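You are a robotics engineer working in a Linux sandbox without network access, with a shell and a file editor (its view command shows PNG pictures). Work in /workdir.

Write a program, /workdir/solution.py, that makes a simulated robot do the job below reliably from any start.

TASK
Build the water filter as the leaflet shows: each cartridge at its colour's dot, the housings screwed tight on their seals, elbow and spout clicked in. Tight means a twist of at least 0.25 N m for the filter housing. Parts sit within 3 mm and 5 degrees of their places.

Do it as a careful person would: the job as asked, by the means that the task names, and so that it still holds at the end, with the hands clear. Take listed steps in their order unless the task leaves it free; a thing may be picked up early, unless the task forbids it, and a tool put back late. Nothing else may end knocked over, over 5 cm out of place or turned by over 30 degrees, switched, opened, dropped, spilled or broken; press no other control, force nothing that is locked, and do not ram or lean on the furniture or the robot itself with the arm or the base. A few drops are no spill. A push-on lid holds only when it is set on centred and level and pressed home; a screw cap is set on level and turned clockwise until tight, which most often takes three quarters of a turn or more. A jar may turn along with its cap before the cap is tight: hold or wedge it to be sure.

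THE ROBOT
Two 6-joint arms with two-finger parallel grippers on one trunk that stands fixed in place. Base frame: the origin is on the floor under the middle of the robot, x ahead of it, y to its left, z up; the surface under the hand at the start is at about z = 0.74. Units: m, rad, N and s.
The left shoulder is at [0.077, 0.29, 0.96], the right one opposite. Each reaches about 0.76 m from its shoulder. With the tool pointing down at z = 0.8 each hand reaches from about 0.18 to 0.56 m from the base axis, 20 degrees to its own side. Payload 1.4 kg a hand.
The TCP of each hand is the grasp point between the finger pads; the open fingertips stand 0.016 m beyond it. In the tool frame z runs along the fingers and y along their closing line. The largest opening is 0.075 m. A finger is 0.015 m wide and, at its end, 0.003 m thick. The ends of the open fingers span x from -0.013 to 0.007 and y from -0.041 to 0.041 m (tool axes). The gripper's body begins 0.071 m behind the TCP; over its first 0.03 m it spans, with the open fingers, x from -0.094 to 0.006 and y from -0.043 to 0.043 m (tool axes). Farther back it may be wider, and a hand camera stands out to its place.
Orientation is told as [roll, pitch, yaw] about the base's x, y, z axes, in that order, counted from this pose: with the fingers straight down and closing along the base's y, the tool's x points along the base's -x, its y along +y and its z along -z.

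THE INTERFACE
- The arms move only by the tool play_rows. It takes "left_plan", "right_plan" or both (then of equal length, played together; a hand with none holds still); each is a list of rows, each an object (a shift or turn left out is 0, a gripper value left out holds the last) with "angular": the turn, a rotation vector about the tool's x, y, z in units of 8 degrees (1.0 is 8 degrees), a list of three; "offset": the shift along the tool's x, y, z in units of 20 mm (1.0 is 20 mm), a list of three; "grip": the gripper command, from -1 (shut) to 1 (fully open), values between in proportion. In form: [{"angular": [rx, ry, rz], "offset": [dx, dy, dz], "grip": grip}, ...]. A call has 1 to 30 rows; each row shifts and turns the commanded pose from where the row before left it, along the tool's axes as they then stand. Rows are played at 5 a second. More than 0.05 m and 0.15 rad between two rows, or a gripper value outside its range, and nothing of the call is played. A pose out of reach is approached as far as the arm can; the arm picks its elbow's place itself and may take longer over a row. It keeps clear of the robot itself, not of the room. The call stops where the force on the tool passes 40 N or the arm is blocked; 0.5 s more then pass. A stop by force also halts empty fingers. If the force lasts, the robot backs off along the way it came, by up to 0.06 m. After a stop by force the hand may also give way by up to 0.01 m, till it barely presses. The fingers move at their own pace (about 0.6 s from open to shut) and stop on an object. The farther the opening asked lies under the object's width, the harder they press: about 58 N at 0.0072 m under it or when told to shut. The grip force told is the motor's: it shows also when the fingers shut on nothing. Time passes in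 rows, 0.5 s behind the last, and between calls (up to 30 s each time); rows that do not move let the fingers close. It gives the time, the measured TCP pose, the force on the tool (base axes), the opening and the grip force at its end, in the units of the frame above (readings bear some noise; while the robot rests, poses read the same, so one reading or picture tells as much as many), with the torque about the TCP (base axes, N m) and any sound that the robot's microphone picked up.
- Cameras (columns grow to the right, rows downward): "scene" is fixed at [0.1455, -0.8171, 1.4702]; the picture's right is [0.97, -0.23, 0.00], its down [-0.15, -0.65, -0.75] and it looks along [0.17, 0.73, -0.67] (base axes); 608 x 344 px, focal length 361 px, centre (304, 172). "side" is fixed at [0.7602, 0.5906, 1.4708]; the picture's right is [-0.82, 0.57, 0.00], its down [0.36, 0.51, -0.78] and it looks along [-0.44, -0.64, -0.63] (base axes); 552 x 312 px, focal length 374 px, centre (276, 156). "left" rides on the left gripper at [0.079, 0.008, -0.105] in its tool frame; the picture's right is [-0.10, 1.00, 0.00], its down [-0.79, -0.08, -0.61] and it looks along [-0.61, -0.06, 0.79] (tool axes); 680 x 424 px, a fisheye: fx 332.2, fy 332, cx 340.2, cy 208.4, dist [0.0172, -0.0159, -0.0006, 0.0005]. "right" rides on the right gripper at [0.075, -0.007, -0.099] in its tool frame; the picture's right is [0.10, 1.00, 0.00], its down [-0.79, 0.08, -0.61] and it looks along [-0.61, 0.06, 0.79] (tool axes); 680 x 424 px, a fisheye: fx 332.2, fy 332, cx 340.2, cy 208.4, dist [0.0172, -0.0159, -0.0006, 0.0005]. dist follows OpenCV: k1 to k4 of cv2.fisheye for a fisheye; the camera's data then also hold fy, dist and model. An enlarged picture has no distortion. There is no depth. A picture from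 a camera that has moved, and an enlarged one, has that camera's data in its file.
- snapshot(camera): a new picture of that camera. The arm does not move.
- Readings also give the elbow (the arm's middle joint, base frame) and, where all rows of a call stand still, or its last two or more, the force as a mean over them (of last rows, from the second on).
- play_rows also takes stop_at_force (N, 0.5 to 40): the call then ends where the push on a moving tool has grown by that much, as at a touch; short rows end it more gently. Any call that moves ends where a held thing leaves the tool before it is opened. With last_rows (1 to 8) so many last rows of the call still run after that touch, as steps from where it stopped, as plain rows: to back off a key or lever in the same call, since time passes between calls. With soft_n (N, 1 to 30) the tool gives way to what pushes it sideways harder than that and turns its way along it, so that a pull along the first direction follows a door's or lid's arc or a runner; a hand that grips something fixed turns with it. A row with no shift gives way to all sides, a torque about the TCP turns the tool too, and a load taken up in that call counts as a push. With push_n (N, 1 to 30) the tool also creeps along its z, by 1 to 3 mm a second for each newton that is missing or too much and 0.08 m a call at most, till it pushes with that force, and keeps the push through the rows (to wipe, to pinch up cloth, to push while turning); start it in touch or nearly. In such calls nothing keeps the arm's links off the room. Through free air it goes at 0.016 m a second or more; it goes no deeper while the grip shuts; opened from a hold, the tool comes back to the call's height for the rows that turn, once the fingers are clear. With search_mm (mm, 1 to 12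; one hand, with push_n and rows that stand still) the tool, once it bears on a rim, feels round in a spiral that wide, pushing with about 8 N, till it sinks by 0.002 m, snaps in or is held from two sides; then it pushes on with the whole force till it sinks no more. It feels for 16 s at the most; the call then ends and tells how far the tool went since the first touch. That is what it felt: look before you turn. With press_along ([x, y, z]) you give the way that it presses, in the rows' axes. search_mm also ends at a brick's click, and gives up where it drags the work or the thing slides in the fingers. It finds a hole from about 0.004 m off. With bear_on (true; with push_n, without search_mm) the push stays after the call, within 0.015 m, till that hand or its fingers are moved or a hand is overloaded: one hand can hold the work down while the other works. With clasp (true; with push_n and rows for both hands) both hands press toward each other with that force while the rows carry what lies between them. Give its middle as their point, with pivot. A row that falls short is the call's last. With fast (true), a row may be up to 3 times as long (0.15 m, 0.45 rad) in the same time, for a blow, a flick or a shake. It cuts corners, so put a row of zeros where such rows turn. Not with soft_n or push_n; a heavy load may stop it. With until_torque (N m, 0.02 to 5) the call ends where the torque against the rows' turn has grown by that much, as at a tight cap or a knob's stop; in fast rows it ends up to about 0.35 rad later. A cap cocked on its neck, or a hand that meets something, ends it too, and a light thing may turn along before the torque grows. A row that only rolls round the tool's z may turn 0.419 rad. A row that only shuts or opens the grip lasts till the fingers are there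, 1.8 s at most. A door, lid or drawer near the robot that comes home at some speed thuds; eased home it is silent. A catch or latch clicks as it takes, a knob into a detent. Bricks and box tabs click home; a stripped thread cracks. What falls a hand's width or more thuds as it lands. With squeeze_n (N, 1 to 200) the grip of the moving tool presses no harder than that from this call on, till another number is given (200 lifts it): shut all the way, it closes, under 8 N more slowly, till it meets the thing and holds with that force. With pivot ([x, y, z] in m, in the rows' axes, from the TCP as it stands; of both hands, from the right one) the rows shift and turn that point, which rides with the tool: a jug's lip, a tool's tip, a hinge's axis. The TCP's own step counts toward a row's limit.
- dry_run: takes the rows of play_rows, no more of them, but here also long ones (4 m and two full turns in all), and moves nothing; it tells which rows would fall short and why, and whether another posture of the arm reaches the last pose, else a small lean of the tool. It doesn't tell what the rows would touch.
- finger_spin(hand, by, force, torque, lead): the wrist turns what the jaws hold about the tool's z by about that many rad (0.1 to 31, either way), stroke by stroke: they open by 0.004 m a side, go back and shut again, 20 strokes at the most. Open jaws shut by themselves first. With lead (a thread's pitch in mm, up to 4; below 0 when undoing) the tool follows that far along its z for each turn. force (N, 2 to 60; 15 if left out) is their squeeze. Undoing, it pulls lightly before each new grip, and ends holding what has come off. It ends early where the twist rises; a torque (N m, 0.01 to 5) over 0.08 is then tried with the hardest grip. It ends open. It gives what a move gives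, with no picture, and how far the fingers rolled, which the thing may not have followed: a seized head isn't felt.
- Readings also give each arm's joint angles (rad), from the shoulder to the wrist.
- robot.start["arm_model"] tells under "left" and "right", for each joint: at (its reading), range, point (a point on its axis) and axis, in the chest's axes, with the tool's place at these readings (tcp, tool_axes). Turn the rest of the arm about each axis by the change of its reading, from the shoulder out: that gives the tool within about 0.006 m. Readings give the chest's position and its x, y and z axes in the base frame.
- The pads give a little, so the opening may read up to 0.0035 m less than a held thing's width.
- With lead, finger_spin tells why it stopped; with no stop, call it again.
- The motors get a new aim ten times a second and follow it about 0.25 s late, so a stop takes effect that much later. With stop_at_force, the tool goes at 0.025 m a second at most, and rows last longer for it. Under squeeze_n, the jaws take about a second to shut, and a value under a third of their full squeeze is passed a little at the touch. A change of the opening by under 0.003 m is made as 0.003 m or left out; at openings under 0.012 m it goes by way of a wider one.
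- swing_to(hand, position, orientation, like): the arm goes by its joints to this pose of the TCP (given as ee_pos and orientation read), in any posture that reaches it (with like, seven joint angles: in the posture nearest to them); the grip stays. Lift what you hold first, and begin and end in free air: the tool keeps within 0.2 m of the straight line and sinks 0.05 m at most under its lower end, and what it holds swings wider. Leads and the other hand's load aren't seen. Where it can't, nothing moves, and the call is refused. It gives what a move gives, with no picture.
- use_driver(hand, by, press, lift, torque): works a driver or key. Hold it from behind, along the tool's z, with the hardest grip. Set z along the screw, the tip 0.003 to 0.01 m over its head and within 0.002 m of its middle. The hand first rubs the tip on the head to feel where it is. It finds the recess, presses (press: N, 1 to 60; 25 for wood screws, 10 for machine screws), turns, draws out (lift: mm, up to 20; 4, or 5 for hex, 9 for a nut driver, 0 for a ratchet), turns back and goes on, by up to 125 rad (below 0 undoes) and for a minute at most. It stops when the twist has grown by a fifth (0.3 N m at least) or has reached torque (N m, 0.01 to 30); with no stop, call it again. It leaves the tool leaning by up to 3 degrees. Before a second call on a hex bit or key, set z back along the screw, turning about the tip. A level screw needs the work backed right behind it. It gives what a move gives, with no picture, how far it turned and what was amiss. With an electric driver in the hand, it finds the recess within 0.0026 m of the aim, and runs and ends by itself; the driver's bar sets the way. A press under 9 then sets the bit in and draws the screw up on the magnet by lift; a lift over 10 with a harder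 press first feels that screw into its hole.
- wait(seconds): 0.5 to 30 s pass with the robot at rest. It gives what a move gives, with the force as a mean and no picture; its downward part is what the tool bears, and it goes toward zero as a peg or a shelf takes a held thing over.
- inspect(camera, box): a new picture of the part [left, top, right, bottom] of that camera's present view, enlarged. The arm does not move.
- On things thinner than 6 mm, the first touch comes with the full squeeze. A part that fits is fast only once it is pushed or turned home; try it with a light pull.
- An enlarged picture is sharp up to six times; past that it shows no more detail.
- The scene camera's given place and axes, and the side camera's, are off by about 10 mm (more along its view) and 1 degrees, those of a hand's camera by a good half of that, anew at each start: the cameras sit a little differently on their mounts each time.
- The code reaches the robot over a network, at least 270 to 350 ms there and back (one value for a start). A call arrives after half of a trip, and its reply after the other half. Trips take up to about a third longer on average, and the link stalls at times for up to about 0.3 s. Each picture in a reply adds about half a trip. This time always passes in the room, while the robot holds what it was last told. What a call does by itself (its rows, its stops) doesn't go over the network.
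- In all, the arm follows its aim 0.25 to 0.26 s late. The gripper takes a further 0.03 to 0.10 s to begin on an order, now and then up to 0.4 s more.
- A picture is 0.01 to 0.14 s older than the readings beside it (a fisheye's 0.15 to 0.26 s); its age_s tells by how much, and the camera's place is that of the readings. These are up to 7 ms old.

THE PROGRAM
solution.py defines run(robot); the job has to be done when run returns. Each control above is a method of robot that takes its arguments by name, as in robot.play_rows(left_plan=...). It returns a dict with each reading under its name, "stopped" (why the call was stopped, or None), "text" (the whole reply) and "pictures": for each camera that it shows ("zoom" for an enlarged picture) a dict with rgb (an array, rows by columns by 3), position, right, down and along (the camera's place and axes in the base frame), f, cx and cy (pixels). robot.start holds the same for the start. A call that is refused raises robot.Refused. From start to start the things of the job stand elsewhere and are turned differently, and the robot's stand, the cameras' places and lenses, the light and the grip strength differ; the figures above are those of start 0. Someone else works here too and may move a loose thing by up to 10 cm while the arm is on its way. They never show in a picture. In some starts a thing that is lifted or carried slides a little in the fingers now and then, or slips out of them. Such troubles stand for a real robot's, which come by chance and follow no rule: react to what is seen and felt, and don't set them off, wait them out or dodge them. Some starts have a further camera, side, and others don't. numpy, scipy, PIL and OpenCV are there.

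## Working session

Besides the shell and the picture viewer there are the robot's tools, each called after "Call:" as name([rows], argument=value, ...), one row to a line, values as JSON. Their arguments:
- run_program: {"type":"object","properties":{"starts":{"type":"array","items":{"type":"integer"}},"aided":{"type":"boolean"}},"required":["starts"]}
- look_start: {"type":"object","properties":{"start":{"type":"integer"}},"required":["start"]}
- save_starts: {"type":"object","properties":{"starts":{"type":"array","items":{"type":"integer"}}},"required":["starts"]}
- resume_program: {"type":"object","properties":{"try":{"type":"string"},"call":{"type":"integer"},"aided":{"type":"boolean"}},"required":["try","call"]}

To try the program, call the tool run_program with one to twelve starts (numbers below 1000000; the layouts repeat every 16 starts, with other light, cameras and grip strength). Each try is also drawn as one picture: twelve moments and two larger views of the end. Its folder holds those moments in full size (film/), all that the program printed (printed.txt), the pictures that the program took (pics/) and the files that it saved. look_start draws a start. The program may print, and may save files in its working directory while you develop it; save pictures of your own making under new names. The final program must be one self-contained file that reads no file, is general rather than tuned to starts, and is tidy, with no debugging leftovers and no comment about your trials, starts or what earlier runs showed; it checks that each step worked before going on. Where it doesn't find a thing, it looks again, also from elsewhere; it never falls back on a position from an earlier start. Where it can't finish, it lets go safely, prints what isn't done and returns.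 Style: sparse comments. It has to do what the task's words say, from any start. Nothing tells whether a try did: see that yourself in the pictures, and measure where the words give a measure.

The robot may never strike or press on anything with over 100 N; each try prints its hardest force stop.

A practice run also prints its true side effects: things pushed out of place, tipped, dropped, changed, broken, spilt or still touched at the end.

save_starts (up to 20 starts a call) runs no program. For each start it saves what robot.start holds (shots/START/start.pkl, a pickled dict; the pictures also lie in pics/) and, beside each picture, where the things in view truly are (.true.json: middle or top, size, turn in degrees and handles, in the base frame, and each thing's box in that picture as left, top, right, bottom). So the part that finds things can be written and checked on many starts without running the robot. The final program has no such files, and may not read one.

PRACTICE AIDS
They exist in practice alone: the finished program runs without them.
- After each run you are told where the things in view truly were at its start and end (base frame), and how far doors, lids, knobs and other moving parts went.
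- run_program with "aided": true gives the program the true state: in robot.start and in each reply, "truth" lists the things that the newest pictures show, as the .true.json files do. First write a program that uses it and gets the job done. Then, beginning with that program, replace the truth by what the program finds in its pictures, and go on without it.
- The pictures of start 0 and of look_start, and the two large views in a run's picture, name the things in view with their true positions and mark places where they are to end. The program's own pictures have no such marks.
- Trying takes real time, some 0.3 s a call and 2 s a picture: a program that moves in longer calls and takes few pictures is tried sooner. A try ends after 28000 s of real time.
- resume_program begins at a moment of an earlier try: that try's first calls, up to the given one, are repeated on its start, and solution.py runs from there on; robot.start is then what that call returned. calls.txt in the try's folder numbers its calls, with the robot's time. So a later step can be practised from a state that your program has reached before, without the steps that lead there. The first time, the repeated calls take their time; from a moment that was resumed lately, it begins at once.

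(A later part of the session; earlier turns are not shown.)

```bash
cd /workdir && cat src/c_edge.py src/d_shapes.py
```

```text
# ---------------------------------------------------------------- outlines

ANY = np.zeros(3)
LIGHT = np.ones(3) / 3
DARK = -LIGHT
RED = np.array([0.8, -1.3, 0.5])
GREEN = np.array([-0.6, 1.0, -0.4])
BLUE = np.array([-0.7, -0.3, 1.0])
WOOD = np.array([-0.4, 1.4, -1.0])


class Outline:
    """Edge points of a shape: place, tangent, outward way, and the tint of the inner side.

    Faint edges (of chrome or clear plastic) are known by being the outermost sharp ones.
    """

    def __init__(self, eye):
        self.eye, self.parts, self.solids, self.faint = np.asarray(eye, float), [], [], False

    def add(self, p, tangent, out, tint, keep=True):
        p = np.atleast_2d(p)
        cols = [np.broadcast_to(a, p.shape) for a in (p, tangent, out, tint)]
        keep = np.broadcast_to(keep, len(p))[:, None]
        self.parts.append(np.hstack(cols + [keep, np.full((len(p), 1), self.faint)]))

    def circle(self, c, r, tint, n=24, axis=EZ, side=None, hole=False):
        """side: 'near' or 'far' keeps the half that does or doesn't face the eye."""
        u = unit(np.cross(axis, EY if abs(axis[1]) < 0.9 else EX))
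        a = (np.arange(n)[:, None] + 0.5) * 2 * np.pi / n
        out = np.cos(a) * u + np.sin(a) * np.cross(axis, u)
        p = np.asarray(c) + r * out
        facing = np.sum(unit(self.eye - p) * out, 1)
        keep = {None: True, 'near': facing > 0, 'far': facing <= 0}[side]
        tangent = np.cross(axis, out)
        self.add(p, tangent, -out if hole else out, tint, keep)
        return p, out, facing

    def flanks(self, a, b, r, tint, n=6):
        a, b = np.asarray(a, float), np.asarray(b, float)
        axis = unit(b - a)
        e = self.eye - a
        e = e - axis * (axis @ e)
        c = min(r / (norm(e) + 1e-9), 1.0)
        t = (np.arange(n)[:, None] + 0.5) / n
        for s in (1, -1):
            out = c * unit(e) + s * np.sqrt(1 - c * c) * np.cross(axis, unit(e))
            self.add(a + t * (b - a) + r * out, axis, out, tint, c < 1)

    def rim(self, c, r, axis, tint, n=24, inner=None):
        """The end of a cylinder, axis outward: its outline, and with inner the edge before its face."""
        axis = np.asarray(axis, float)
        seen = (self.eye - c) @ axis > 0
        p, out, facing = self.circle(c, r, tint, n, axis, 'far' if seen else 'near')
        if not seen:
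            self.parts[-1][:, 6:9] = unit(out + axis)
        if inner is not None:
            self.add(p, np.cross(axis, out), out, inner, seen & (facing > 0))

    def lathe(self, foot, profile, tint, n, creases=()):
        """A convex upright body from its rings (radius, height), upward; creases: rings that show before its faces."""
        rings = np.vstack([profile, [0, profile[-1][1]]])
        faces = np.vstack([[0, -1], np.diff(rings, axis=0)[:, ::-1] * [1, -1]])
        for k, (r, z) in enumerate(profile):
            p, out, _ = self.circle(foot + EZ * z, r, tint, n)
            below, above = (unit(a * out + b * EZ) for a, b in faces[k:k + 2])
            sees_below, sees_above = dot(below, self.eye - p) > 0, dot(above, self.eye - p) > 0
            self.parts[-1][:, 6:9], self.parts[-1][:, 12] = unit(below + above), sees_below != sees_above
            if k in creases:
                self.add(p, np.cross(EZ, out), out, ANY, sees_below & sees_above)

    def solid(self, a, b, r):
        self.solids.append((np.asarray(a, float), np.asarray(b, float), r))

    def table(self):
        rows = np.vstack(self.parts)
        for a, b, r in self.solids:
            rows[hidden(rows[:, :3], self.eye, a, b, r), 12] = 0
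        return rows


def hidden(p, eye, a, b, r):
    """Whether the cylinder from a to b lies between the points and the eye."""
    length = norm(b - a)
    axis = (b - a) / length
    o, d = p - a, eye - p
    oz, dz = o @ axis, d @ axis
    o, d = o - oz[:, None] * axis, d - dz[:, None] * axis
    A, B, C = (d * d).sum(1) + 1e-12, (o * d).sum(1), (o * o).sum(1) - r * r
    root = np.sqrt(np.maximum(B * B - A * C, 0))
    dz = np.where(abs(dz) < 1e-9, 1e-9, dz)
    z0, z1 = -oz / dz, (length - oz) / dz
    lo = np.maximum(np.maximum((-B - root) / A, np.minimum(z0, z1)), 0)
    hi = np.minimum(np.minimum((-B + root) / A, np.maximum(z0, z1)), 1)
    return hi - lo > 0.004


def sample(img, uv):
    uv = np.asarray(uv, np.float32)
    flat = uv.reshape(-1, 2)
    pad = -len(flat) % 1024
    grid = np.vstack([flat, np.zeros((pad, 2), np.float32)]).reshape(-1, 1024, 2)
    got = cv2.remap(img, grid[..., 0], grid[..., 1], cv2.INTER_LINEAR, borderMode=cv2.BORDER_REPLICATE)
    return got.reshape(-1, *img.shape[2:])[:len(flat)].reshape(uv.shape[:-1] + img.shape[2:])


def place_outline(view, X, rows):
    """Pixels and outward normals of an outline whose shape stands at X in the camera's frame."""
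    p = apply(X, rows[:, :3])
    uv = view.pixel(p)
    t = view.pixel(p + 1e-4 * rows[:, 3:6] @ X[:3, :3].T) - uv
    n, end_on = unit(np.stack([t[:, 1], -t[:, 0]], 1)), lengths(t) * lengths(p) < 0.2e-4 * view.f[0]
    out = view.pixel(p + 1e-4 * rows[:, 6:9] @ X[:3, :3].T) - uv
    n *= np.where((n * out).sum(1) < 0, -1, 1)[:, None]
    ok = (rows[:, 12] > 0) & (p[:, 2] > 0.02) & ~end_on & view.clear(uv, lengths(p))
    return uv, n, ok


def contrast(step, level, tint):
    """Strength of a colour step (inner minus outer), in the sense that the tint asks for."""
    plain = np.abs(tint).sum(-1) == 0
    return np.where(plain, np.sqrt((step * step).mean(-1)), (step * tint).sum(-1)) / (level + 25)


def edge_peaks(view, uv, n, rows, reach):
    """Edges along each point's normal, in half pixels: their exact shifts, and their worth from 0 to 1."""
    half = int(2 * reach) + 15
    s = np.arange(-half, half + 1) / 2
    t = np.stack([-n[:, 1], n[:, 0]], 1)
    line = uv[:, None] + s[None, :, None] * n[:, None]
    along = (-1.5, 0, 1.5) if view.zoom < 2 else (-3, -1.5, 0, 1.5, 3)
    prof = sum(sample(view.soft, line + k * t[:, None]) for k in along) / len(along)
    step, s = prof[:, :-4] - prof[:, 4:], s[2:-2]
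    level = (prof[:, :-4] + prof[:, 4:]).mean(-1) / 2
    g = contrast(step, level, rows[:, None, 9:12])
    raw, worth = g * (level + 25), 0.8 * ramp(g, 0.015, 0.07) + 0.2 * ramp(g, 0.07, 0.25)
    faint = rows[:, 13] > 0
    if faint.any():
        sharp = raw[faint] - minimum_filter1d(raw[faint], 15, axis=1)
        beyond = np.roll(maximum_filter1d(sharp, 9, axis=1), -9, axis=1)
        noise = 0.5 + 0.6 * view.grain()
        worth[faint] = ramp(sharp / noise, 0.8, 2.5) * (1 - 0.7 * ramp(beyond / (noise + 0.15 * sharp), 1, 2))
    a, b, c = raw[:, 11:-13], raw[:, 12:-12], raw[:, 13:-11]
    fine = np.clip(0.5 * (a - c) / np.minimum(a - 2 * b + c, -1e-6), -0.5, 0.5)
    return s[12:-12] + 0.5 * fine, worth[:, 12:-12] * (b >= a) * (b >= c)


def best_edges(shifts, worth, expected, reach):
    i = (worth * np.exp(-0.7 * ((shifts - expected) / reach) ** 2)).argmax(1)
    return shifts[np.arange(len(i)), i], worth[np.arange(len(i)), i]


def best_motion(worth, J, reach, rng):
    """The parameter step, in prior deviations, under which most points come to lie on edges."""
    _, size, ways = np.linalg.svd(J / np.sqrt(len(J)), full_matrices=False)
    ways, size = ways[size > 0.15], size[size > 0.15]
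    moves, index = (2 * J @ ways.T).astype(np.float32), np.arange(len(J))
    width = worth.shape[1]
    mean, root = np.zeros(len(ways)), np.diag(np.minimum(1, 0.5 * reach / size))
    for blur in np.geomspace(max(reach / 6, 1), 0.7, 6):
        near = np.exp(-0.5 * (np.arange(-int(5 * blur), int(5 * blur) + 1) / (2 * blur)) ** 2)
        padded = np.pad(worth, ((0, 0), (len(near) // 2,) * 2)).astype(np.float32)
        table = np.max([padded[:, k:k + width] * w for k, w in enumerate(near)], 0)
        table[:, [0, -1]] = 0
        u = mean + rng.normal(size=(700, len(ways))) @ root.T
        at = np.clip(u.astype(np.float32) @ moves.T + width / 2, 0, width - 1).astype(int)
        best = u[np.argsort(0.004 * dot(u, u) - table[index, at].mean(1))[:25]]
        mean = best[:12].mean(0)
        root = np.linalg.cholesky(np.atleast_2d(np.cov(best.T)) + np.diag(np.minimum(0.4 * blur / size, 0.3) ** 2))
    return best[:3].mean(0) @ ways


def edge_scores(view, uv, n, tint, blur):
    """How well each outline point lies on an edge, from 0 to 1."""
    gx, gy, level = view.slopes(blur)
    step = -(sample(gx, uv) * n[..., :1] + sample(gy, uv) * n[..., 1:])
    return np.clip(contrast(step, sample(level, uv), tint), -0.05, 0.15) / 0.15


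class Fit:
    """Parameters x that lay outlines on pictures.

    terms: (view, outline for an eye, the shape's pose in the camera's frame for x);
    spread: the prior deviation of each parameter from zero.
    """

    def __init__(self, terms, spread, x=None):
        self.terms, self.spread = terms, np.asarray(spread, float)
        self.x = np.zeros(len(self.spread)) if x is None else np.array(x, float)
        self.info = np.zeros((len(self.x),) * 2)
        self.share, self.count = 0.0, 0

    def outlines(self):
        for view, shape, place in self.terms:
            X = place(self.x)
            rows = shape(inv(X)[:3, 3])
            uv, n, ok = place_outline(view, X, rows)
            yield view, place, rows[ok], uv[ok], n[ok]

    def misses(self, view, place, p, uv, n):
        """How far points lie beyond their marks, and how that changes with the parameters."""
        h = np.minimum(self.spread, 0.01) * 0.01
        X = np.array([place(self.x + d) for d in np.vstack([0 * h, np.diag(h)])])
        r = dot(view.pixel(apply(X, p)) - uv, n)
        return r[0], (r[1:] - r[0]).T / h

    def solve(self, marks, scale, move=True):
        r, J = (np.concatenate(each) for each in zip(*(self.misses(*mark[:-1]) for mark in marks)))
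        weight = np.concatenate([mark[-1] for mark in marks])
        dx = np.zeros_like(self.x)
        for s in scale * np.array([2.0, 1.5, 1.0, 1.0, 1.0, 1.0] * move):
            w = weight / (1 + ((r + J @ dx) / s) ** 2) ** 2 / 1.5 ** 2
            self.info = J.T @ (J * w[:, None])
            dx = -np.linalg.solve(self.info + np.diag(self.spread ** -2), J.T @ (w * r) + self.x / self.spread ** 2)
        self.x = self.x + dx
        return r + J @ dx, weight

    def coarse(self, reach, blur=2.0, together=False):
        """Shifts the outline over each picture to where it lies on the most edges."""
        s = np.arange(-reach, reach + 1e-6, blur)
        shifts = np.stack(grid(s, s), 1)
        seen = [item for item in self.outlines() if len(item[2]) >= 8]
        scores = [edge_scores(view, uv + view.zoom * shifts[:, None], n, rows[:, 9:12], blur * view.zoom).mean(1)
                  * (1 - 0.2 * dot(shifts, shifts) / reach ** 2) for view, _, rows, uv, n in seen]
        if together:
            scores = [np.mean(scores, 0)] * len(seen)
        if seen:
            self.solve([(view, place, rows[:, :3], uv + view.zoom * shifts[score.argmax()], n, np.ones(len(rows)))
                        for (view, place, rows, uv, n), score in zip(seen, scores)], 3.0)
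        return self

    def search(self, reach):
        """Tries many poses in each picture, up to about this many pixels off."""
        marks, rng = [], np.random.default_rng(0)
        for view, place, rows, uv, n in self.outlines():
            if len(rows) >= 8:
                shifts, worth = edge_peaks(view, uv, n, rows, reach * view.zoom)
                J = self.misses(view, place, rows[:, :3], uv, n)[1] * self.spread
                expected = J @ best_motion(worth, J, reach * view.zoom, rng)
                d, weight = best_edges(shifts, worth, expected[:, None], 1.5)
                marks.append((view, place, rows[:, :3], uv + d[:, None] * n, n, weight * (np.abs(d - expected) < 3)))
        if marks:
            self.solve(marks, 0.5 * reach)
            self.solve(marks, 2.0)
        return self

    def marks(self, reach):
        for view, place, rows, uv, n in self.outlines():
            if len(rows) >= 4:
                far = reach * view.zoom ** 0.5
                d, weight = best_edges(*edge_peaks(view, uv, n, rows, far), 0, far)
                yield view, place, rows[:, :3], uv + d[:, None] * n, n, weight

    def refine(self, reaches=(6, 4, 3, 2, 2)):
        """Draws the outlines onto the nearest edges; a last reach of 0 only counts the points that lie on one."""
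        self.share, self.count = 0.0, 0
        for reach in reaches:
            marks = list(self.marks(reach or 2))
            if not marks:
                return self
            r, weight = self.solve(marks, max(0.3 * reach, 0.7), reach > 0)
        self.count = len(r)
        self.share = float(np.mean(np.minimum(2 * weight, 1) * (np.abs(r) < 1.2)))
        return self

    def close_in(self, reach):
        while reach >= 4:
            self.search(reach)
            reach /= 2
        return self.refine((3, 2))

    @property
    def worth(self):
        """How many more points lie on an edge than would by chance."""
        return (self.share - 0.35) * self.count


def best_fit(fits):
    return max(fits, key=lambda fit: fit.worth)


# ---------------------------------------------------------------- the parts

PLATE = np.array([0.175, 0.055, 0.03])
SEATS = np.array([[-0.092, 0.008, 0], [0, 0.008, 0], [0.092, 0.008, 0]])
PORTS = {'elbow': np.array([-0.152, 0.008, 0]), 'spout': np.array([0.152, 0.008, 0])}
BOSS_R, BOSS_TOP, PEG_R, PEG_TOP = 0.024, 0.046, 0.0068, 0.06
PORT_R, PORT_TOP, DOT_Y = 0.0109, 0.048, -0.038

# Finger: depth z, thickness, and how far it flares away from the camera.
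FINGER = np.array([[0.0154, 0.0022, -0.005], [0.011, 0.0033, -0.0087], [0.003, 0.0047, -0.0173],
                   [-0.005, 0.0061, -0.024], [-0.013, 0.0077, -0.0302], [-0.027, 0.0136, -0.0412],
                   [-0.042, 0.0199, -0.06], [-0.056, 0.026, -0.097], [-0.071, 0.027, -0.097]])
FINGER_FRONT = 0.006


def finger_outline(eye, width):
    o = Outline(eye)
    z = np.linspace(0.0135, -0.04, 30)
    at = lambda z, col: np.interp(-z, -FINGER[:, 0], FINGER[:, col])
    for s in (1, -1):
        front = np.stack([0 * z + FINGER_FRONT, s * (width / 2 + at(z, 1)), z], 1)
        far = np.stack([at(z, 2), s * (width / 2 + 0.035 * (0.016 - z)), z], 1)[:24]
        o.add(front, unit(np.gradient(front, axis=0)), s * EY, DARK)
        o.add(far, unit(np.gradient(far, axis=0)), -s * EY, DARK)
        o.add([[0.005, s * (width / 2 + t), FINGER[0, 0]] for t in np.linspace(0.0006, 0.0016, 4)], EY, EZ, DARK)
    return o.table()


def block(view, X, corners, grow=3):
    """Notes that the hull of these points hides what lies behind it."""
    p = apply(X, corners)
    if p[:, 2].min() < 0.005:
        return
    mask = np.zeros((view.h, view.w), np.uint8)
    hull = cv2.convexHull(np.clip(view.pixel(p), -3000, 3000).astype(np.int32))
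    cv2.fillConvexPoly(mask, hull, 1)
    cv2.polylines(mask, [hull], True, 1, int(2 * grow * view.zoom) + 1)
    depth = lengths(p).mean() - 0.012
    view.blocked[mask > 0] = np.minimum(view.blocked[mask > 0], depth)


def block_gripper(view, X, width):
    for s in (1, -1):
        for pair in zip(FINGER[:-1], FINGER[1:]):
            block(view, X, [[x, s * (width / 2 + y), z] for z, t, far in pair
                            for x in (FINGER_FRONT, far) for y in (0, t)])
    for y in np.arange(-0.06, 0.06, 0.02):
        block(view, X, [[x, y + d, z] for x in (0.008, -0.09) for d in (0, 0.02) for z in (-0.056, -0.095)])


def block_balls(view, places, radii):
    corners = np.stack(grid(*[[-0.6, 0.6]] * 3), 1)
    for place, r in zip(places, radii):
        block(view, inv(view.T), place + r * np.vstack([corners, np.eye(3), -np.eye(3)]))


def block_trunk(view):
    for y in np.arange(-0.45, 0.45, 0.05):
        block(view, inv(view.T), np.stack(grid([0.08, 0.168], [y, y + 0.05], [0.798, 0.866]), 1))


def plate_edges(o):
    half, bevel = PLATE * [1, 1, 0.5], 0.005
    middle = EZ * half[2]
    for a, n in ((0, 40), (1, 14)):
        b, axis = 1 - a, np.eye(3)[a]
        for sb in (1, -1):
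            for sz in (1, -1):
                p = np.zeros((n, 3))
                p[:, a] = np.linspace(-1, 1, n) * (half[a] - 0.012)
                p[:, b], p[:, 2] = sb * (half[b] - bevel), sz * (half[2] - bevel)
                e = (o.eye - middle - p[0]) * (1 - axis)
                k = min(bevel / norm(e), 1.0)
                outs = [k * unit(e) + s * np.sqrt(1 - k * k) * np.cross(axis, unit(e)) for s in (1, -1)]
                out = max(outs, key=lambda v: min(v[b] * sb, v[2] * sz))
                o.add(p + middle + bevel * out, axis, out, LIGHT, min(out[b] * sb, out[2] * sz) >= 0)


def base_outline(eye):
    o, top = Outline(eye), PLATE[2]
    plate_edges(o)
    for seat in SEATS:
        o.circle([seat[0], DOT_Y, top], 0.0089, DARK, 16)
        o.lathe(seat, [(BOSS_R, top), (BOSS_R, 0.0428), (0.0224, BOSS_TOP)], DARK, 36, [2])
        o.flanks(seat + EZ * top, seat + EZ * 0.043, BOSS_R - 0.0002, DARK, 3)
        o.solid(seat + EZ * top, seat + EZ * 0.045, 0.0215)
        o.lathe(seat, [(PEG_R, BOSS_TOP), (PEG_R, 0.058), (0.0051, PEG_TOP)], ANY, 10)
        o.flanks(seat + EZ * BOSS_TOP, seat + EZ * 0.058, PEG_R, ANY, 3)
        o.solid(seat + EZ * top, seat + EZ * 0.059, 0.0058)
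    for name, tint in (('elbow', BLUE), ('spout', ANY)):
        port = PORTS[name]
        o.lathe(port, [(PORT_R, top), (PORT_R, PORT_TOP)], tint, 24)
        o.flanks(port + EZ * top, port + EZ * PORT_TOP, PORT_R, tint, 5)
        o.circle(port + EZ * PORT_TOP, 0.0066, ANY, 10)
        o.solid(port + EZ * top, port + EZ * (PORT_TOP - 0.001), PORT_R - 0.0007)
    return o.table()
```

```bash
cd /workdir && cat src/e_parts.py src/j_plan.py
```

```text
# ---------------------------------------------------------------- the things

def upright(z=0.0):
    return shift([0, 0, TABLE + z])


def lying(middle, height, side=1, slope=0.0):
    """On its side, with this point of it over the origin."""
    return upright(height) @ spin(side * np.pi / 2, EX) @ spin(slope, EX) @ shift(-np.asarray(middle, float))


def both(axis):
    return [axis, -axis]


def about(axis, first):
    return turned(first, axis, np.radians(np.arange(0, 360, 30)))


def pinches(points, closings, along, angles, depths, width, cost=0.0):
    """Holds that close along these axes: rows of the tool's pose in the part's frame, the width, and a cost.

    At angle 0 the fingers point against along; depth is how far beyond the TCP the point lies.
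    """
    points, closings, along = np.atleast_2d(points), np.atleast_2d(closings), np.asarray(along, float)
    i, k, angle, depth = grid(np.arange(len(closings)), np.arange(len(points)), np.radians(angles), depths)
    poses = frame(-along, np.cross(closings[i], -along), points[k]) @ spin(angle, EY) @ shift(0.001 * EX - depth[:, None] * EZ)
    return np.c_[poses.reshape(-1, 16), np.full(len(k), width), cost + 3000 * depth ** 2]


class Holds:
    def __init__(self, *rows):
        self.rows = np.vstack(rows)
        self.poses, self.width, self.cost = self.rows[:, :16].reshape(-1, 4, 4), self.rows[:, 16], self.rows[:, 17]

    def moved(self, T):
        return Holds(np.c_[(T @ self.poses).reshape(-1, 16), self.rows[:, 16:]])

    def costing(self, cost):
        return Holds(np.c_[self.rows[:, :17], cost])

    def clear_of(self, solids):
        """Those in which the shut fingers touch nothing else of the part, and from which they get clear of it."""
        places, radii = hand_balls(0.03)
        free = np.min([solid.distance(apply(backed(self.poses), places)) - radii for solid in solids], (0, 2)) > 0.01
        for z, side in zip(*grid(np.linspace(0.0165, -0.07, 30), [0.5, -0.5])):
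            far = np.interp(-z, -FINGER[:, 0], FINGER[:, 2]) - 0.0015
            pad = apply(self.poses, np.linspace([far, 0, z], [FINGER_FRONT + 0.0015, 0, z], 12))
            pad += side * (self.width[:, None, None] + 0.002) * self.poses[:, None, :3, 1]
            free &= np.min([solid.distance(pad) for solid in solids], (0, 2)) > 0
        return Holds(self.rows[free])

    def far_from(self, solids, room):
        """Those in which the open hand keeps this far from these solids, also on its way back."""
        places, radii = hand_balls(0.03)
        places = np.concatenate([apply(backed(self.poses, d), places) for d in np.linspace(0, BACK, 5)], 1)
        return Holds(self.rows[np.min([solid.distance(places) - np.tile(radii, 5) for solid in solids], (0, 2)) > room])


class Thing:
    """Something in the room: T is its pose, or None while it isn't known.

    rests: the poses in which it can lie at the origin, each with how far it may be turned either way.
    sure: the share of its outline that shows it to be there; guesses: how many places are tried for it.
    mounted: it stands on its seat; fast: it is screwed or clicked to the base.
    """
    solids, rests, colours, reach, sure, guesses = [], [], [None], 0.03, 0.6, 14
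    T, mounted, fast = None, False, False

    def __init__(self, name):
        self.name = name

    @property
    def middle(self):
        return apply(inv(self.rests[0][0]), [0, 0, self.rests[0][0][2, 3]])


class Leaflet(Thing):
    SLOPE, WIDE, LONG = 0.63, 0.21, 0.327
    CARD = spin(SLOPE, EY)
    solids = [box([0, -WIDE, 0], [0.004, WIDE, LONG]).moved(CARD), box([0.03, -WIDE, 0], [0.3, WIDE, 0.03])]
    rests, reach, sure = [(upright(), 0.7)], 0.21, 0.45

    def outline(self, eye):
        o, t = Outline(eye), np.linspace(0.02, 0.98, 40)[:, None]
        up = self.CARD[:3, 2]
        o.add(EY * self.WIDE * (2 * t - 1), EY, -up, LIGHT)
        for side in (1, -1):
            o.add(side * self.WIDE * EY + up * self.LONG * t[:24], up, side * EY, ANY)
        return o.table()


class Rest(Thing):
    HIGH = 0.009
    coloured = [box([-0.125, y, 0], [0.125, y + 0.009, 0.009]) for y in (-0.019, 0.01)]
    solids = coloured + [box([x, -0.01, 0], [x + 0.012, 0.01, 0.012]) for x in (-0.125, 0.113)]
    rests, reach, colours = [(upright(), np.pi / 2)], 0.13, ['wood']

    def outline(self, eye):
        o = Outline(eye)
        for y, side in ((0.019, 1), (0.01, -1), (-0.01, 1), (-0.019, -1)):
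            z = 0.001 if side * (eye[1] - y) > 0 else 0.0085
            o.add([[x, y, z] for x in np.linspace(-0.11, 0.11, 16)], EX, side * EY, WOOD)
            for end in (1, -1):
                z = 0.001 if end * eye[0] > 0.125 else 0.0085
                o.add([[0.125 * end, y - side * d, z] for d in (0.002, 0.004)], EY, end * EX, WOOD)
        return o.table()


class Part(Thing):
    """A thing to fit: its z axis points up, from its lower end, once it is in its seat (a pose on the base).

    It comes down from rise above the seat and is let go at hover above it, with this lean.
    """
    round, squeeze, play, room, berth, foot, push = True, 40, 0.016, 0.0005, 0.005, 0.008, 0
    seat, rise, hover, lean, done = None, 0.03, 0.0, np.eye(4), False
    give = [0.0003, 0.0003, 0.002, 0.02, 0.02, 0.1]

    def standings(self, views, seat):
        """The poses that it may have on its seat; it differs from one of them by about give."""
        return [seat]

    def spots(self, T):
        """A few points of it at this pose."""
        return apply(T, self.balls[::len(self.balls) // 8 + 1, :3])

    def balls_from(self, grasp):
        return np.hstack([apply(inv(grasp), self.balls[:, :3]), self.balls[:, 3:]])


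def ball_ring(z, radius, r, n):
    a = np.arange(n) * 2 * np.pi / n
    return np.stack(np.broadcast_arrays((radius - r) * np.cos(a), (radius - r) * np.sin(a), z, r), 1)


def ball_row(a, b, r):
    places = np.linspace(a, b, int(norm(np.subtract(b, a)) / (1.3 * r)) + 2)
    return np.hstack([places, np.full((len(places), 1), r)])


class Seal(Part):
    OUTER, INNER, HIGH = 0.0285, 0.0245, 0.004
    balls = ball_ring(HIGH / 2, OUTER, 0.002, 16)
    solids = [rod(a[:3], b[:3], 0.002) for a, b in zip(balls, np.roll(balls, 1, 0))]
    rests, colours, coloured = [(upright(Rest.HIGH), 0), (upright(), 0)], ['red'], solids
    holds = Holds(pinches([0.0265, 0, 0.002], both(EX), EZ, range(-50, 30, 5), [0.0105, 0.012], 0.004))
    squeeze, play, berth, rise, hover, foot = 15, 0.013, 0.003, 0.035, 0.025, 0.02
    HELD = np.array([0.0265, 0, 0.002])
    lean = shift(HELD) @ spin(-0.29, EY) @ shift(-HELD)
    give = [0.001, 0.001, 0.003, 0.08, 0.08, 1e-6]

    def standings(self, views, seat):
        return [seat, red_ring(views, raised(seat, 0.008), ball_ring(self.HIGH / 2, self.HELD[0], 0, 24)[:, :3])]

    def outline(self, eye):
        o = Outline(eye)
        o.rim(EZ * (self.HIGH - 0.0003), self.OUTER, EZ, RED, 40)
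        o.rim(EZ * 0.0003, self.OUTER, -EZ, RED, 40)
        for z, side in zip((self.HIGH - 0.0003, 0.0003), ('near', 'far') if eye[2] > 0 else ('far', 'near')):
            o.circle(EZ * z, self.INNER, RED, 40, EZ, side, hole=True)
        return o.table()


class Cartridge(Part):
    RADIUS, LONG = 0.0189, 0.098
    solids = [rod(0 * EZ, LONG * EZ, RADIUS)]
    balls = np.vstack([ball_row(EZ * RADIUS, EZ * (LONG - RADIUS), RADIUS), ball_ring(0.006, RADIUS, 0.006, 6),
                       ball_ring(LONG - 0.006, RADIUS, 0.006, 6)])
    rests, reach = [(upright(), 0), (lying(EZ * LONG / 2, RADIUS), np.pi / 2)], 0.055
    holds = Holds(*(pinches(EZ * z, EX, EZ, range(-180, 180, 10), [0.0, 0.006], 2 * 0.0189, cost)
                    for z, cost in ((0.078, 0), (0.086, 0.1), (0.06, 0.2), (0.035, 0.5), (0.018, 0.5))))
    foot, shade, give = RADIUS, None, [0.0015, 0.0015, 0.002, 0.015, 0.015, 1e-6]

    def standings(self, views, seat):
        return [seat, raised(seat, PEG_TOP - BOSS_TOP)]

    def outline(self, eye):
        o, tint = Outline(eye), GREEN if self.shade == 'green' else ANY
        o.flanks(0 * EZ, EZ * self.LONG, self.RADIUS, tint, 16)
        for z, axis in ((0, -EZ), (self.LONG, EZ)):
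            o.rim(EZ * z, self.RADIUS, axis, tint, 28, ANY)
            if unit(eye - EZ * z) @ axis > 0.3:
                o.circle(EZ * z, 0.0087, ANY, 14)
        return o.table()


class Housing(Part):
    COLLAR, COLLAR_TOP, RADIUS, LONG = 0.0292, 0.02, 0.028, 0.117
    solids = [rod(EZ * COLLAR_TOP, EZ * LONG, RADIUS), rod(0 * EZ, EZ * COLLAR_TOP, COLLAR)]
    balls = np.vstack([ball_row(EZ * COLLAR, EZ * (LONG - RADIUS), RADIUS), ball_ring(0.008, COLLAR, 0.008, 8),
                       ball_ring(LONG - 0.009, RADIUS, 0.009, 8)])
    rests = [(lying(EZ * LONG / 2, 0.0287, 1, 0.012), np.pi / 2), (lying(EZ * LONG / 2, 0.0287, -1, -0.012), np.pi / 2),
             (upright(), 0), (upright(LONG) @ spin(np.pi, EX), 0)]
    colours, coloured, reach, guesses = ['bluish', 'milky', 'pale'], solids[:1], 0.07, 30
    holds = Holds(*(pinches(EZ * z, EX, EZ, range(-180, 180, 10), [0.0, 0.007], 2 * 0.028, cost)
                    for z, cost in ((0.095, 0), (0.075, 0.1), (0.055, 0.3), (0.035, 0.5))))
    rise, hover, foot, wound = 0.12, 0.0055, COLLAR, 0.0
    give = [0.0007, 0.0007, 0.002, 0.02, 0.02, 1e-6]

    def standings(self, views, seat):
        return [seat, raised(seat, self.hover)]

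    def outline(self, eye):
        o, top = Outline(eye), EZ * self.COLLAR_TOP
        o.rim(0 * EZ, self.COLLAR, -EZ, ANY, 36, ANY)
        o.rim(top, self.COLLAR, EZ, LIGHT, 36, ANY)
        o.flanks(0 * EZ, top, self.COLLAR, ANY, 4)
        o.solid(EZ * 0.001, top, self.COLLAR - 0.002)
        if unit(eye - top)[2] > 0.2:
            o.circle(top, 0.0247, ANY, 20)
        o.faint = True
        o.flanks(top, EZ * 0.112, self.RADIUS, ANY, 18)
        if unit(eye - EZ * self.LONG)[2] > 0.55:
            o.rim(EZ * 0.112, self.RADIUS, EZ, ANY, 28)
        else:
            o.rim(EZ * self.LONG, 0.0248, EZ, ANY, 28)
        return o.table()


STEM_R, STEM_LONG = 0.005, 0.018


class Plug(Part):
    """A part whose stem clicks into a port, and which can't be turned after that.

    With push it is pressed home in the hold that brought it there, and a strong arm counts that much.
    """
    round = False

    def standings(self, views, seat):
        return [raised(seat, 0.004), *(seat @ spin(np.linspace(-0.4, 0.4, 9)))]


class Elbow(Plug):
    RADIUS, LONG, BRANCH, OUTLET = 0.008, 0.046, 0.037, 0.022
    solids = [rod(EZ * STEM_LONG, EZ * LONG, RADIUS), rod(0 * EZ, EZ * STEM_LONG, STEM_R),
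              rod(EZ * BRANCH, [OUTLET + 0.002, 0, BRANCH], RADIUS)]
    balls = np.vstack([ball_row(EZ * STEM_R, EZ * STEM_LONG, STEM_R), ball_row(EZ * 0.025, EZ * 0.039, RADIUS),
                       ball_row([0.008, 0, BRANCH], [0.017, 0, BRANCH], RADIUS)])
    rests = [(lying([0.008, 0, 0.023], 0.008, side), np.pi) for side in (1, -1)]
    colours, coloured = ['blue'], solids
    AROUND, DEPTHS = range(-180, 180, 10), [0.003, 0.007, 0.01, 0.0125]
    holds = Holds(
        pinches([[0, 0, 0.036], [0.008, 0, 0.037]], both(EY), EZ, AROUND, DEPTHS, 0.016),
        pinches([0.008, 0, 0.037], both(EX), EZ, AROUND, DEPTHS, 0.032, 0.1),
        pinches(EZ * 0.024, about(EZ, EX), EZ, AROUND, DEPTHS, 0.016, 0.3),
        pinches([0.016, 0, 0.037], about(EX, EY), EX, AROUND, DEPTHS, 0.016, 0.5),
        pinches(EZ * 0.007, about(EZ, EX), EZ, AROUND, DEPTHS, 0.01, 0.4),
        pinches(EZ * LONG / 2, both(EZ), EX, AROUND, DEPTHS, LONG, 0.3)).clear_of(solids)
    play, berth, push, seat = 0.012, 0.003, 10, shift(PORTS['elbow'] + EZ * PLATE[2]) @ spin(np.pi)

    def outline(self, eye):
        o, fork, r = Outline(eye), EZ * self.BRANCH, self.RADIUS
        for a, b, radius, n in ((EZ * 0.0015, EZ * STEM_LONG, STEM_R, 8), (EZ * STEM_LONG, EZ * 0.045, r, 10),
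                                (fork + EX * 0.003, fork + EX * self.OUTLET, r, 8)):
            o.flanks(a, b, radius, BLUE, n)
            o.solid(a, b, radius - 0.0003)
        o.solid(fork, fork + EX * (self.OUTLET + 0.002), 0.006)
        o.rim(0 * EZ, 0.0038, -EZ, BLUE, 12)
        o.rim(EZ * STEM_LONG, r, -EZ, BLUE, 16)
        o.rim(EZ * self.LONG, 0.006, EZ, BLUE, 14)
        o.rim(fork + EX * self.OUTLET, r, EX, BLUE, 16)
        return o.table()


class Spout(Plug):
    TUBE, COLLAR, BEND, STRAIGHT = 0.006, 0.0075, 0.042, 0.141
    ARC = EX * BEND + EZ * STRAIGHT + turned(-EX * BEND, EY, np.linspace(0, np.pi, 25)[:, None].ravel())
    NOZZLE = EX * 2 * BEND + EZ * np.array([[0.12], [0.131]])
    PIECES = [(EZ * 0.03, EZ * STRAIGHT, TUBE), (EZ * 0.001, EZ * STEM_LONG, STEM_R), (EZ * STEM_LONG, EZ * 0.03, COLLAR),
              (NOZZLE[0], NOZZLE[1], COLLAR), (NOZZLE[1], ARC[-1], TUBE), *zip(ARC[:-1:4], ARC[4::4], [TUBE] * 6)]
    solids = [rod(*piece) for piece in PIECES]
    balls = np.vstack([ball_row(EZ * STEM_R, EZ * STEM_LONG, STEM_R), ball_row(EZ * 0.025, EZ * STRAIGHT, COLLAR),
                       np.c_[ARC[2::2], [TUBE] * 12], np.c_[NOZZLE + EZ * 0.004, [COLLAR] * 2]])
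    rests = [(lying([0.042, 0, 0.095], 0.007, side, 0.01 * side), np.pi) for side in (1, -1)]
    reach, sure, guesses = 0.11, 0.52, 4
    holds = Holds(*(pinches(EZ * z, about(EZ, EX), EZ, range(-150, 160, 10), [0.004, 0.0105], 0.012, cost)
                    for z, cost in ((0.045, 0), (0.07, 0.1), (0.1, 0.3), (0.13, 0.5))))
    holds = holds.clear_of(solids).far_from(solids[3:5] + solids[7:], 0.008)
    berth, seat = 0.012, shift(PORTS['spout'] + EZ * PLATE[2])

    def outline(self, eye):
        o = Outline(eye)
        for z in (STEM_LONG, 0.03):
            o.circle(EZ * z, self.COLLAR, ANY, 12, side='near')
        o.faint = True
        for (a, b, r), n in zip(self.PIECES, (24, 8, 4, 3, 2)):
            o.flanks(a, b, r, ANY, n)
            o.solid(a, b, r - 0.0005)
        for a, b in zip(self.ARC[:-1], self.ARC[1:]):
            o.flanks(a, b, self.TUBE, ANY, 1)
        o.rim(0 * EZ, 0.004, -EZ, ANY, 12)
        o.rim(self.NOZZLE[0], self.COLLAR, -EZ, ANY, 12)
        return o.table()


class Base(Thing):
    solids = ([box(-PLATE * [1, 1, 0], PLATE)] + [rod(p, p + EZ * PORT_TOP, PORT_R) for p in PORTS.values()]
              + [rod(p, p + EZ * z, r) for p in SEATS for z, r in ((BOSS_TOP, BOSS_R), (PEG_TOP, PEG_R))])
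    rests, reach, guesses = [(upright(), np.pi / 2)], 0.185, 4

    def outline(self, eye):
        return base_outline(eye)


# ---------------------------------------------------------------- choosing holds

NO_LOAD = np.zeros((0, 4))


def opening(part, width):
    return np.minimum(width + part.play, OPEN)


class Planner(Watch):
    """Chooses how to take a part so that it can be put in its place, if need be by way of the other hand.

    failures: how often the present step has gone wrong; that makes for other and narrower ways.
    """
    failures = 0

    def stances(self, arm, part, at, holds, rise, slack=0.0, push=0.0):
        """For each hold of a part at this pose: its least cost, and the part's pose (turned, if round) for it."""
        poses, slack = at @ TURNS if part.round else at[None], max(slack, 0.0007 * (self.failures - 1))
        tools = (poses[:, None] @ holds.poses).reshape(-1, 4, 4)
        width, cost = (np.tile(each, len(poses)) for each in (holds.width, holds.cost))
        cost = cost + 0.15 * self.failures * self.rng.random(len(cost))
        steps = [tools, backed(tools), raised(tools, rise), backed(tools, BACK / 2), raised(tools, rise / 2)]
        q = np.array([arm.chain.ik(T) for T in steps])
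        margin = arm.chain.margin(q).min(0)
        cost = np.where(margin > 0.09 - 20 * slack, cost + 0.6 * np.exp(-np.maximum(margin, 0) / 0.12), np.inf)
        other = self.other(arm)
        parked, solids = other.balls(self.parked(other), load=NO_LOAD), self.solids([part])
        for each in np.unique(width):
            for k, (own, span) in enumerate([(1, 1), (1, 1), (0, 0), (1, 1), (0, 0)]):
                some = np.flatnonzero((width == each) & np.isfinite(cost))
                space = Space(arm, solids + [solid.moved(at) for solid in part.solids] * own, parked,
                              opening(part, each) if span else each, NO_LOAD)
                room = space.clearance(q[k, some])
                cost[some] += np.where(room > part.room - slack, 0.1 * np.exp(-np.maximum(room, 0) / 0.003), np.inf)
        some = np.isfinite(cost)
        cost[some] += push / arm.strength(q[0, some], at[:3, 3])
        cost = cost.reshape(len(poses), -1)
        return cost.min(0), poses[cost.argmin(0)]

    def picks(self, part):
        """For each hand, the stances for taking a part; round a flat one the fingertips may touch the table."""
        spare = max(0, TABLE + 0.004 - apply(part.T, part.middle)[2])
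        found = {arm: self.stances(arm, part, raised(part.T, spare), part.holds, 0.03) for arm in self.arms}
        return {arm: (cost, raised(poses, -spare)) for arm, (cost, poses) in found.items()}

    def ends(self, part, seat):
        """For each hand, the cost of each hold in putting a part in this seat."""
        at, holds = self.base.T @ raised(seat, part.hover), part.holds.moved(part.lean)
        return {arm: self.stances(arm, part, at, holds, part.rise, push=part.push)[0] for arm in self.arms}

    def choose(self, parts, seats):
        """Which of these like parts is to go to the first of the seats."""
        picks, ends = [self.picks(part) for part in parts], [self.ends(parts[0], seat) for seat in seats]
        least = lambda pick, end: min(min((pick[arm][0] + end[arm]).min(), pick[arm][0].min() + 3) for arm in self.arms)
        cost = np.minimum([[least(pick, end) for end in ends] for pick in picks], [99] + [6] * len(seats[1:]))
        note('choose', cost.round(1).tolist())
        orders = permutations(range(len(parts)), len(seats))
        return parts[min(orders, key=lambda order: cost[order, range(len(seats))].sum())[0]]

    def meetings(self, giver, part, gives, takes, rounds=3):
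        """Hand-overs found by trying: rows of (cost, giver's hold, giver's tool pose, taker's hold, its turn)."""
        taker, rng, found = self.other(giver), self.rng, []
        solids = self.solids([part])
        tools = pose(Rotation.random(9000, random_state=rng).as_matrix(),
                     rng.uniform([0.28, -0.14, 0.9], [0.52, 0.14, 1.12], (9000, 3)))
        q = giver.chain.ik(tools)
        keep = giver.chain.margin(q) > 0.15
        tools, q = tools[keep], q[keep]
        keep = Space(giver, solids, None, OPEN, NO_LOAD).clearance(q) > 0.015
        tools, q = tools[keep], q[keep]
        chance = lambda holds: unit(np.exp(-(holds.cost - holds.cost.min()) / 0.6) ** 0.5) ** 2
        if not np.isfinite(gives.cost.min() + takes.cost.min()):
            return found
        for _ in range(rounds):
            n = 15000
            i, j, k = rng.choice(len(gives.cost), n, p=chance(gives)), rng.choice(len(takes.cost), n, p=chance(takes)), rng.integers(len(q), size=n)
            turns = TURNS[rng.integers(len(TURNS), size=n) * part.round]
            places = tools[k] @ inv(gives.poses[i])
            taken = places @ turns @ takes.poses[j]
            steps = np.array([q[k], giver.chain.ik(backed(tools[k])), *(taker.chain.ik(backed(taken, d)) for d in (0, BACK, BACK / 3))])
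            margin = np.minimum(giver.chain.margin(steps[:2]).min(0), taker.chain.margin(steps[2:]).min(0))
            cost = gives.cost[i] + takes.cost[j] + 0.6 * np.exp(-np.maximum(margin, 0) / 0.12)
            live = np.flatnonzero(margin > 0.08)[:1500]
            shut = np.array([gives.width[i], takes.width[j]])[..., None]
            widths = shut, opening(part, shut)
            for a, b, giver_open, taker_open in ((0, 2, 0, 0), (0, 2, 0, 1), (0, 2, 1, 0), (1, 2, 1, 0), (0, 3, 0, 1), (0, 4, 0, 1)):
                one = giver.balls(steps[a, live], widths[giver_open][0, live], NO_LOAD)
                two = taker.balls(steps[b, live], widths[taker_open][1, live], NO_LOAD)
                load = apply(places[live], part.balls[:, :3]), part.balls[:, 3]
                opened = [ball_gaps(*load, *hand) + 0.002 for hand in [one] * giver_open + [two] * taker_open]
                apart = np.maximum(arm_gaps(*one, *two), 0)
                room = np.min([apart, solid_gaps(*load, TRUNK + solids) - 0.02,
                               solid_gaps(two[0][:, 4:], two[1][4:], TRUNK + solids) - 0.01, *opened], 0)
                cost[live] += 0.2 * np.exp(-np.maximum(room, 0) / 0.004) + 0.35 * np.exp(-apart / part.berth)
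                live = live[room > 0.003]
            found += [(cost[m], i[m], tools[k[m]], j[m], turns[m]) for m in live]
        return sorted(found, key=lambda meeting: meeting[0])

    def by_way_of(self, giver, part, takes):
        """For each hold of the giver: the cost of handing over to one of these holds, and of what follows."""
        cost = np.full(len(part.holds.cost), np.inf)
        for total, i, *_ in self.meetings(giver, part, part.holds, part.holds.costing(takes), 6):
            cost[i] = min(cost[i], total + 1.0)
        return cost

    def best_pick(self, part, ends):
        """The hand, grasp and width with which to take a part; ends: the cost of each hold at its seat."""
        picks = self.picks(part)
        options = [(cost, arm, k) for arm in self.arms for k, cost in enumerate(picks[arm][0] + ends[arm])]
        for passes in (1, 2):
            if min(option[0] for option in options) < 0.8 + 1.2 * passes:
                break
            for arm in self.arms:
                if np.isfinite(picks[arm][0].min()):
                    onward = ends[self.other(arm)] if passes == 1 else self.by_way_of(self.other(arm), part, ends[arm])
                    found = self.meetings(arm, part, part.holds.costing(picks[arm][0]), part.holds.costing(onward))
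                    options += [(cost + 1.0, arm, k) for cost, k, *_ in found[:1]]
        cost, arm, k = min(options, key=lambda option: option[0])
        if not np.isfinite(cost):
            raise Trouble(f'no way was found to take the {part.name}')
        part.T = picks[arm][1][k]
        return arm, part.holds.poses[k], part.holds.width[k]

    def best_meeting(self, giver, part, hold, ends):
        """For the next hand-over: the giver's tool pose, and the taker's turn round the part, grasp and width."""
        taker = self.other(giver)
        found = self.meetings(giver, part, hold, part.holds.costing(ends[taker]), 5)
        found = found or self.meetings(giver, part, hold, part.holds.costing(self.by_way_of(taker, part, ends[giver])), 5)
        if not found:
            raise Trouble(f'no way was found to pass the {part.name} to the other hand')
        _, _, tool, k, turn = found[0]
        return tool, turn, part.holds.poses[k], part.holds.width[k]

    def best_rest(self, arm):
        """A pose of the held part on a free piece of the table, and the height over it at which it can be let go."""
        part, rng, n = arm.held, self.rng, 6000
        spots = rng.uniform([0.25, -0.5, 0], [0.55, 0.5, 0], (n, 3))
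        rests = np.array([rest for rest, _ in part.rests])[rng.integers(len(part.rests), size=n)]
        poses = shift(spots) @ spin(rng.uniform(0, 2 * np.pi, n)) @ rests @ spin(rng.uniform(0, 2 * np.pi, n) * part.round)
        places, solids = apply(poses, part.balls[:, :3]), TRUNK + self.solids()
        room = np.min([solid.distance(places).min(1) for solid in solids], 0)
        poses = poses[np.argsort(-np.minimum(room, 0.08))[:(room > 0.04).sum()]]
        space = self.space(arm, alone=True, width=opening(part, arm.span), load=NO_LOAD)
        for height in (0.001, 0.01, 0.03, 0.06):
            tools = raised(poses, height) @ arm.grasp
            free = np.min([space.clearance_at(T) for T in (tools, backed(tools), raised(tools, 0.04))], 0) > 0.001
            if free.any():
                return poses[free.argmax()], height
        raise Trouble(f'no place was found to set the {part.name} down')

    def best_push(self, part):
        """The hand, grasp and width with which a part that stands in its port can be pushed hardest."""
        costs = [sum(self.stances(arm, part, T, part.holds, 0.0, 0.001, 80)[0] for T in (part.T, self.base.T @ part.seat))
                 for arm in self.arms]
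        side, k = np.unravel_index(np.argmin(costs), np.shape(costs))
        if not np.isfinite(costs[side][k]):
            raise Trouble(f'no way was found to push the {part.name}')
        return self.arms[side], part.holds.poses[k], part.holds.width[k]

    def best_stroke(self, part):
        """The hand, hold and turns (falling) of a long stroke that screws an upright part in, and its easiest turn."""
        options, tools = [], (shift(part.T[:3, 3]) @ TURNS)[:, None] @ part.holds.poses
        for arm in self.arms:
            space, q = self.space(arm, alone=True, width=OPEN), arm.chain.ik(tools)
            drag = np.nan_to_num(np.abs(np.roll(q, 1, 0) - q) @ FRICTION / NOTCH, nan=9)
            free = arm.chain.margin(q) > 0.08
            free[free] = space.clearance(q[free]) > 0.004
            free &= np.roll(free, 1, 0) & (drag < 1.0)
            runs = np.cumprod([np.roll(free, k, 0) for k in range(18)], 0)
            worth = (runs * [1 - 0.6 * np.roll(drag, k, 0) for k in range(18)]).sum(0) * (1 - 0.5 * part.holds.cost)
            worth[free] *= space.clearance(arm.chain.ik(backed(tools[free])), 0.06) > 0.004
            first, k = np.unravel_index(worth.argmax(), worth.shape)
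            notches = first - np.arange(runs[:, first, k].sum() + 1)
            if worth[first, k] > 0:
                easiest = notches[drag[notches[:max(len(notches) - 2, 1)], k].argmin()]
                options.append((worth[first, k], arm, part.holds.poses[k], NOTCH * notches, NOTCH * easiest))
        if not options:
            raise Trouble(f'no way was found to turn the {part.name}')
        return max(options, key=lambda option: option[0])[1:]
```

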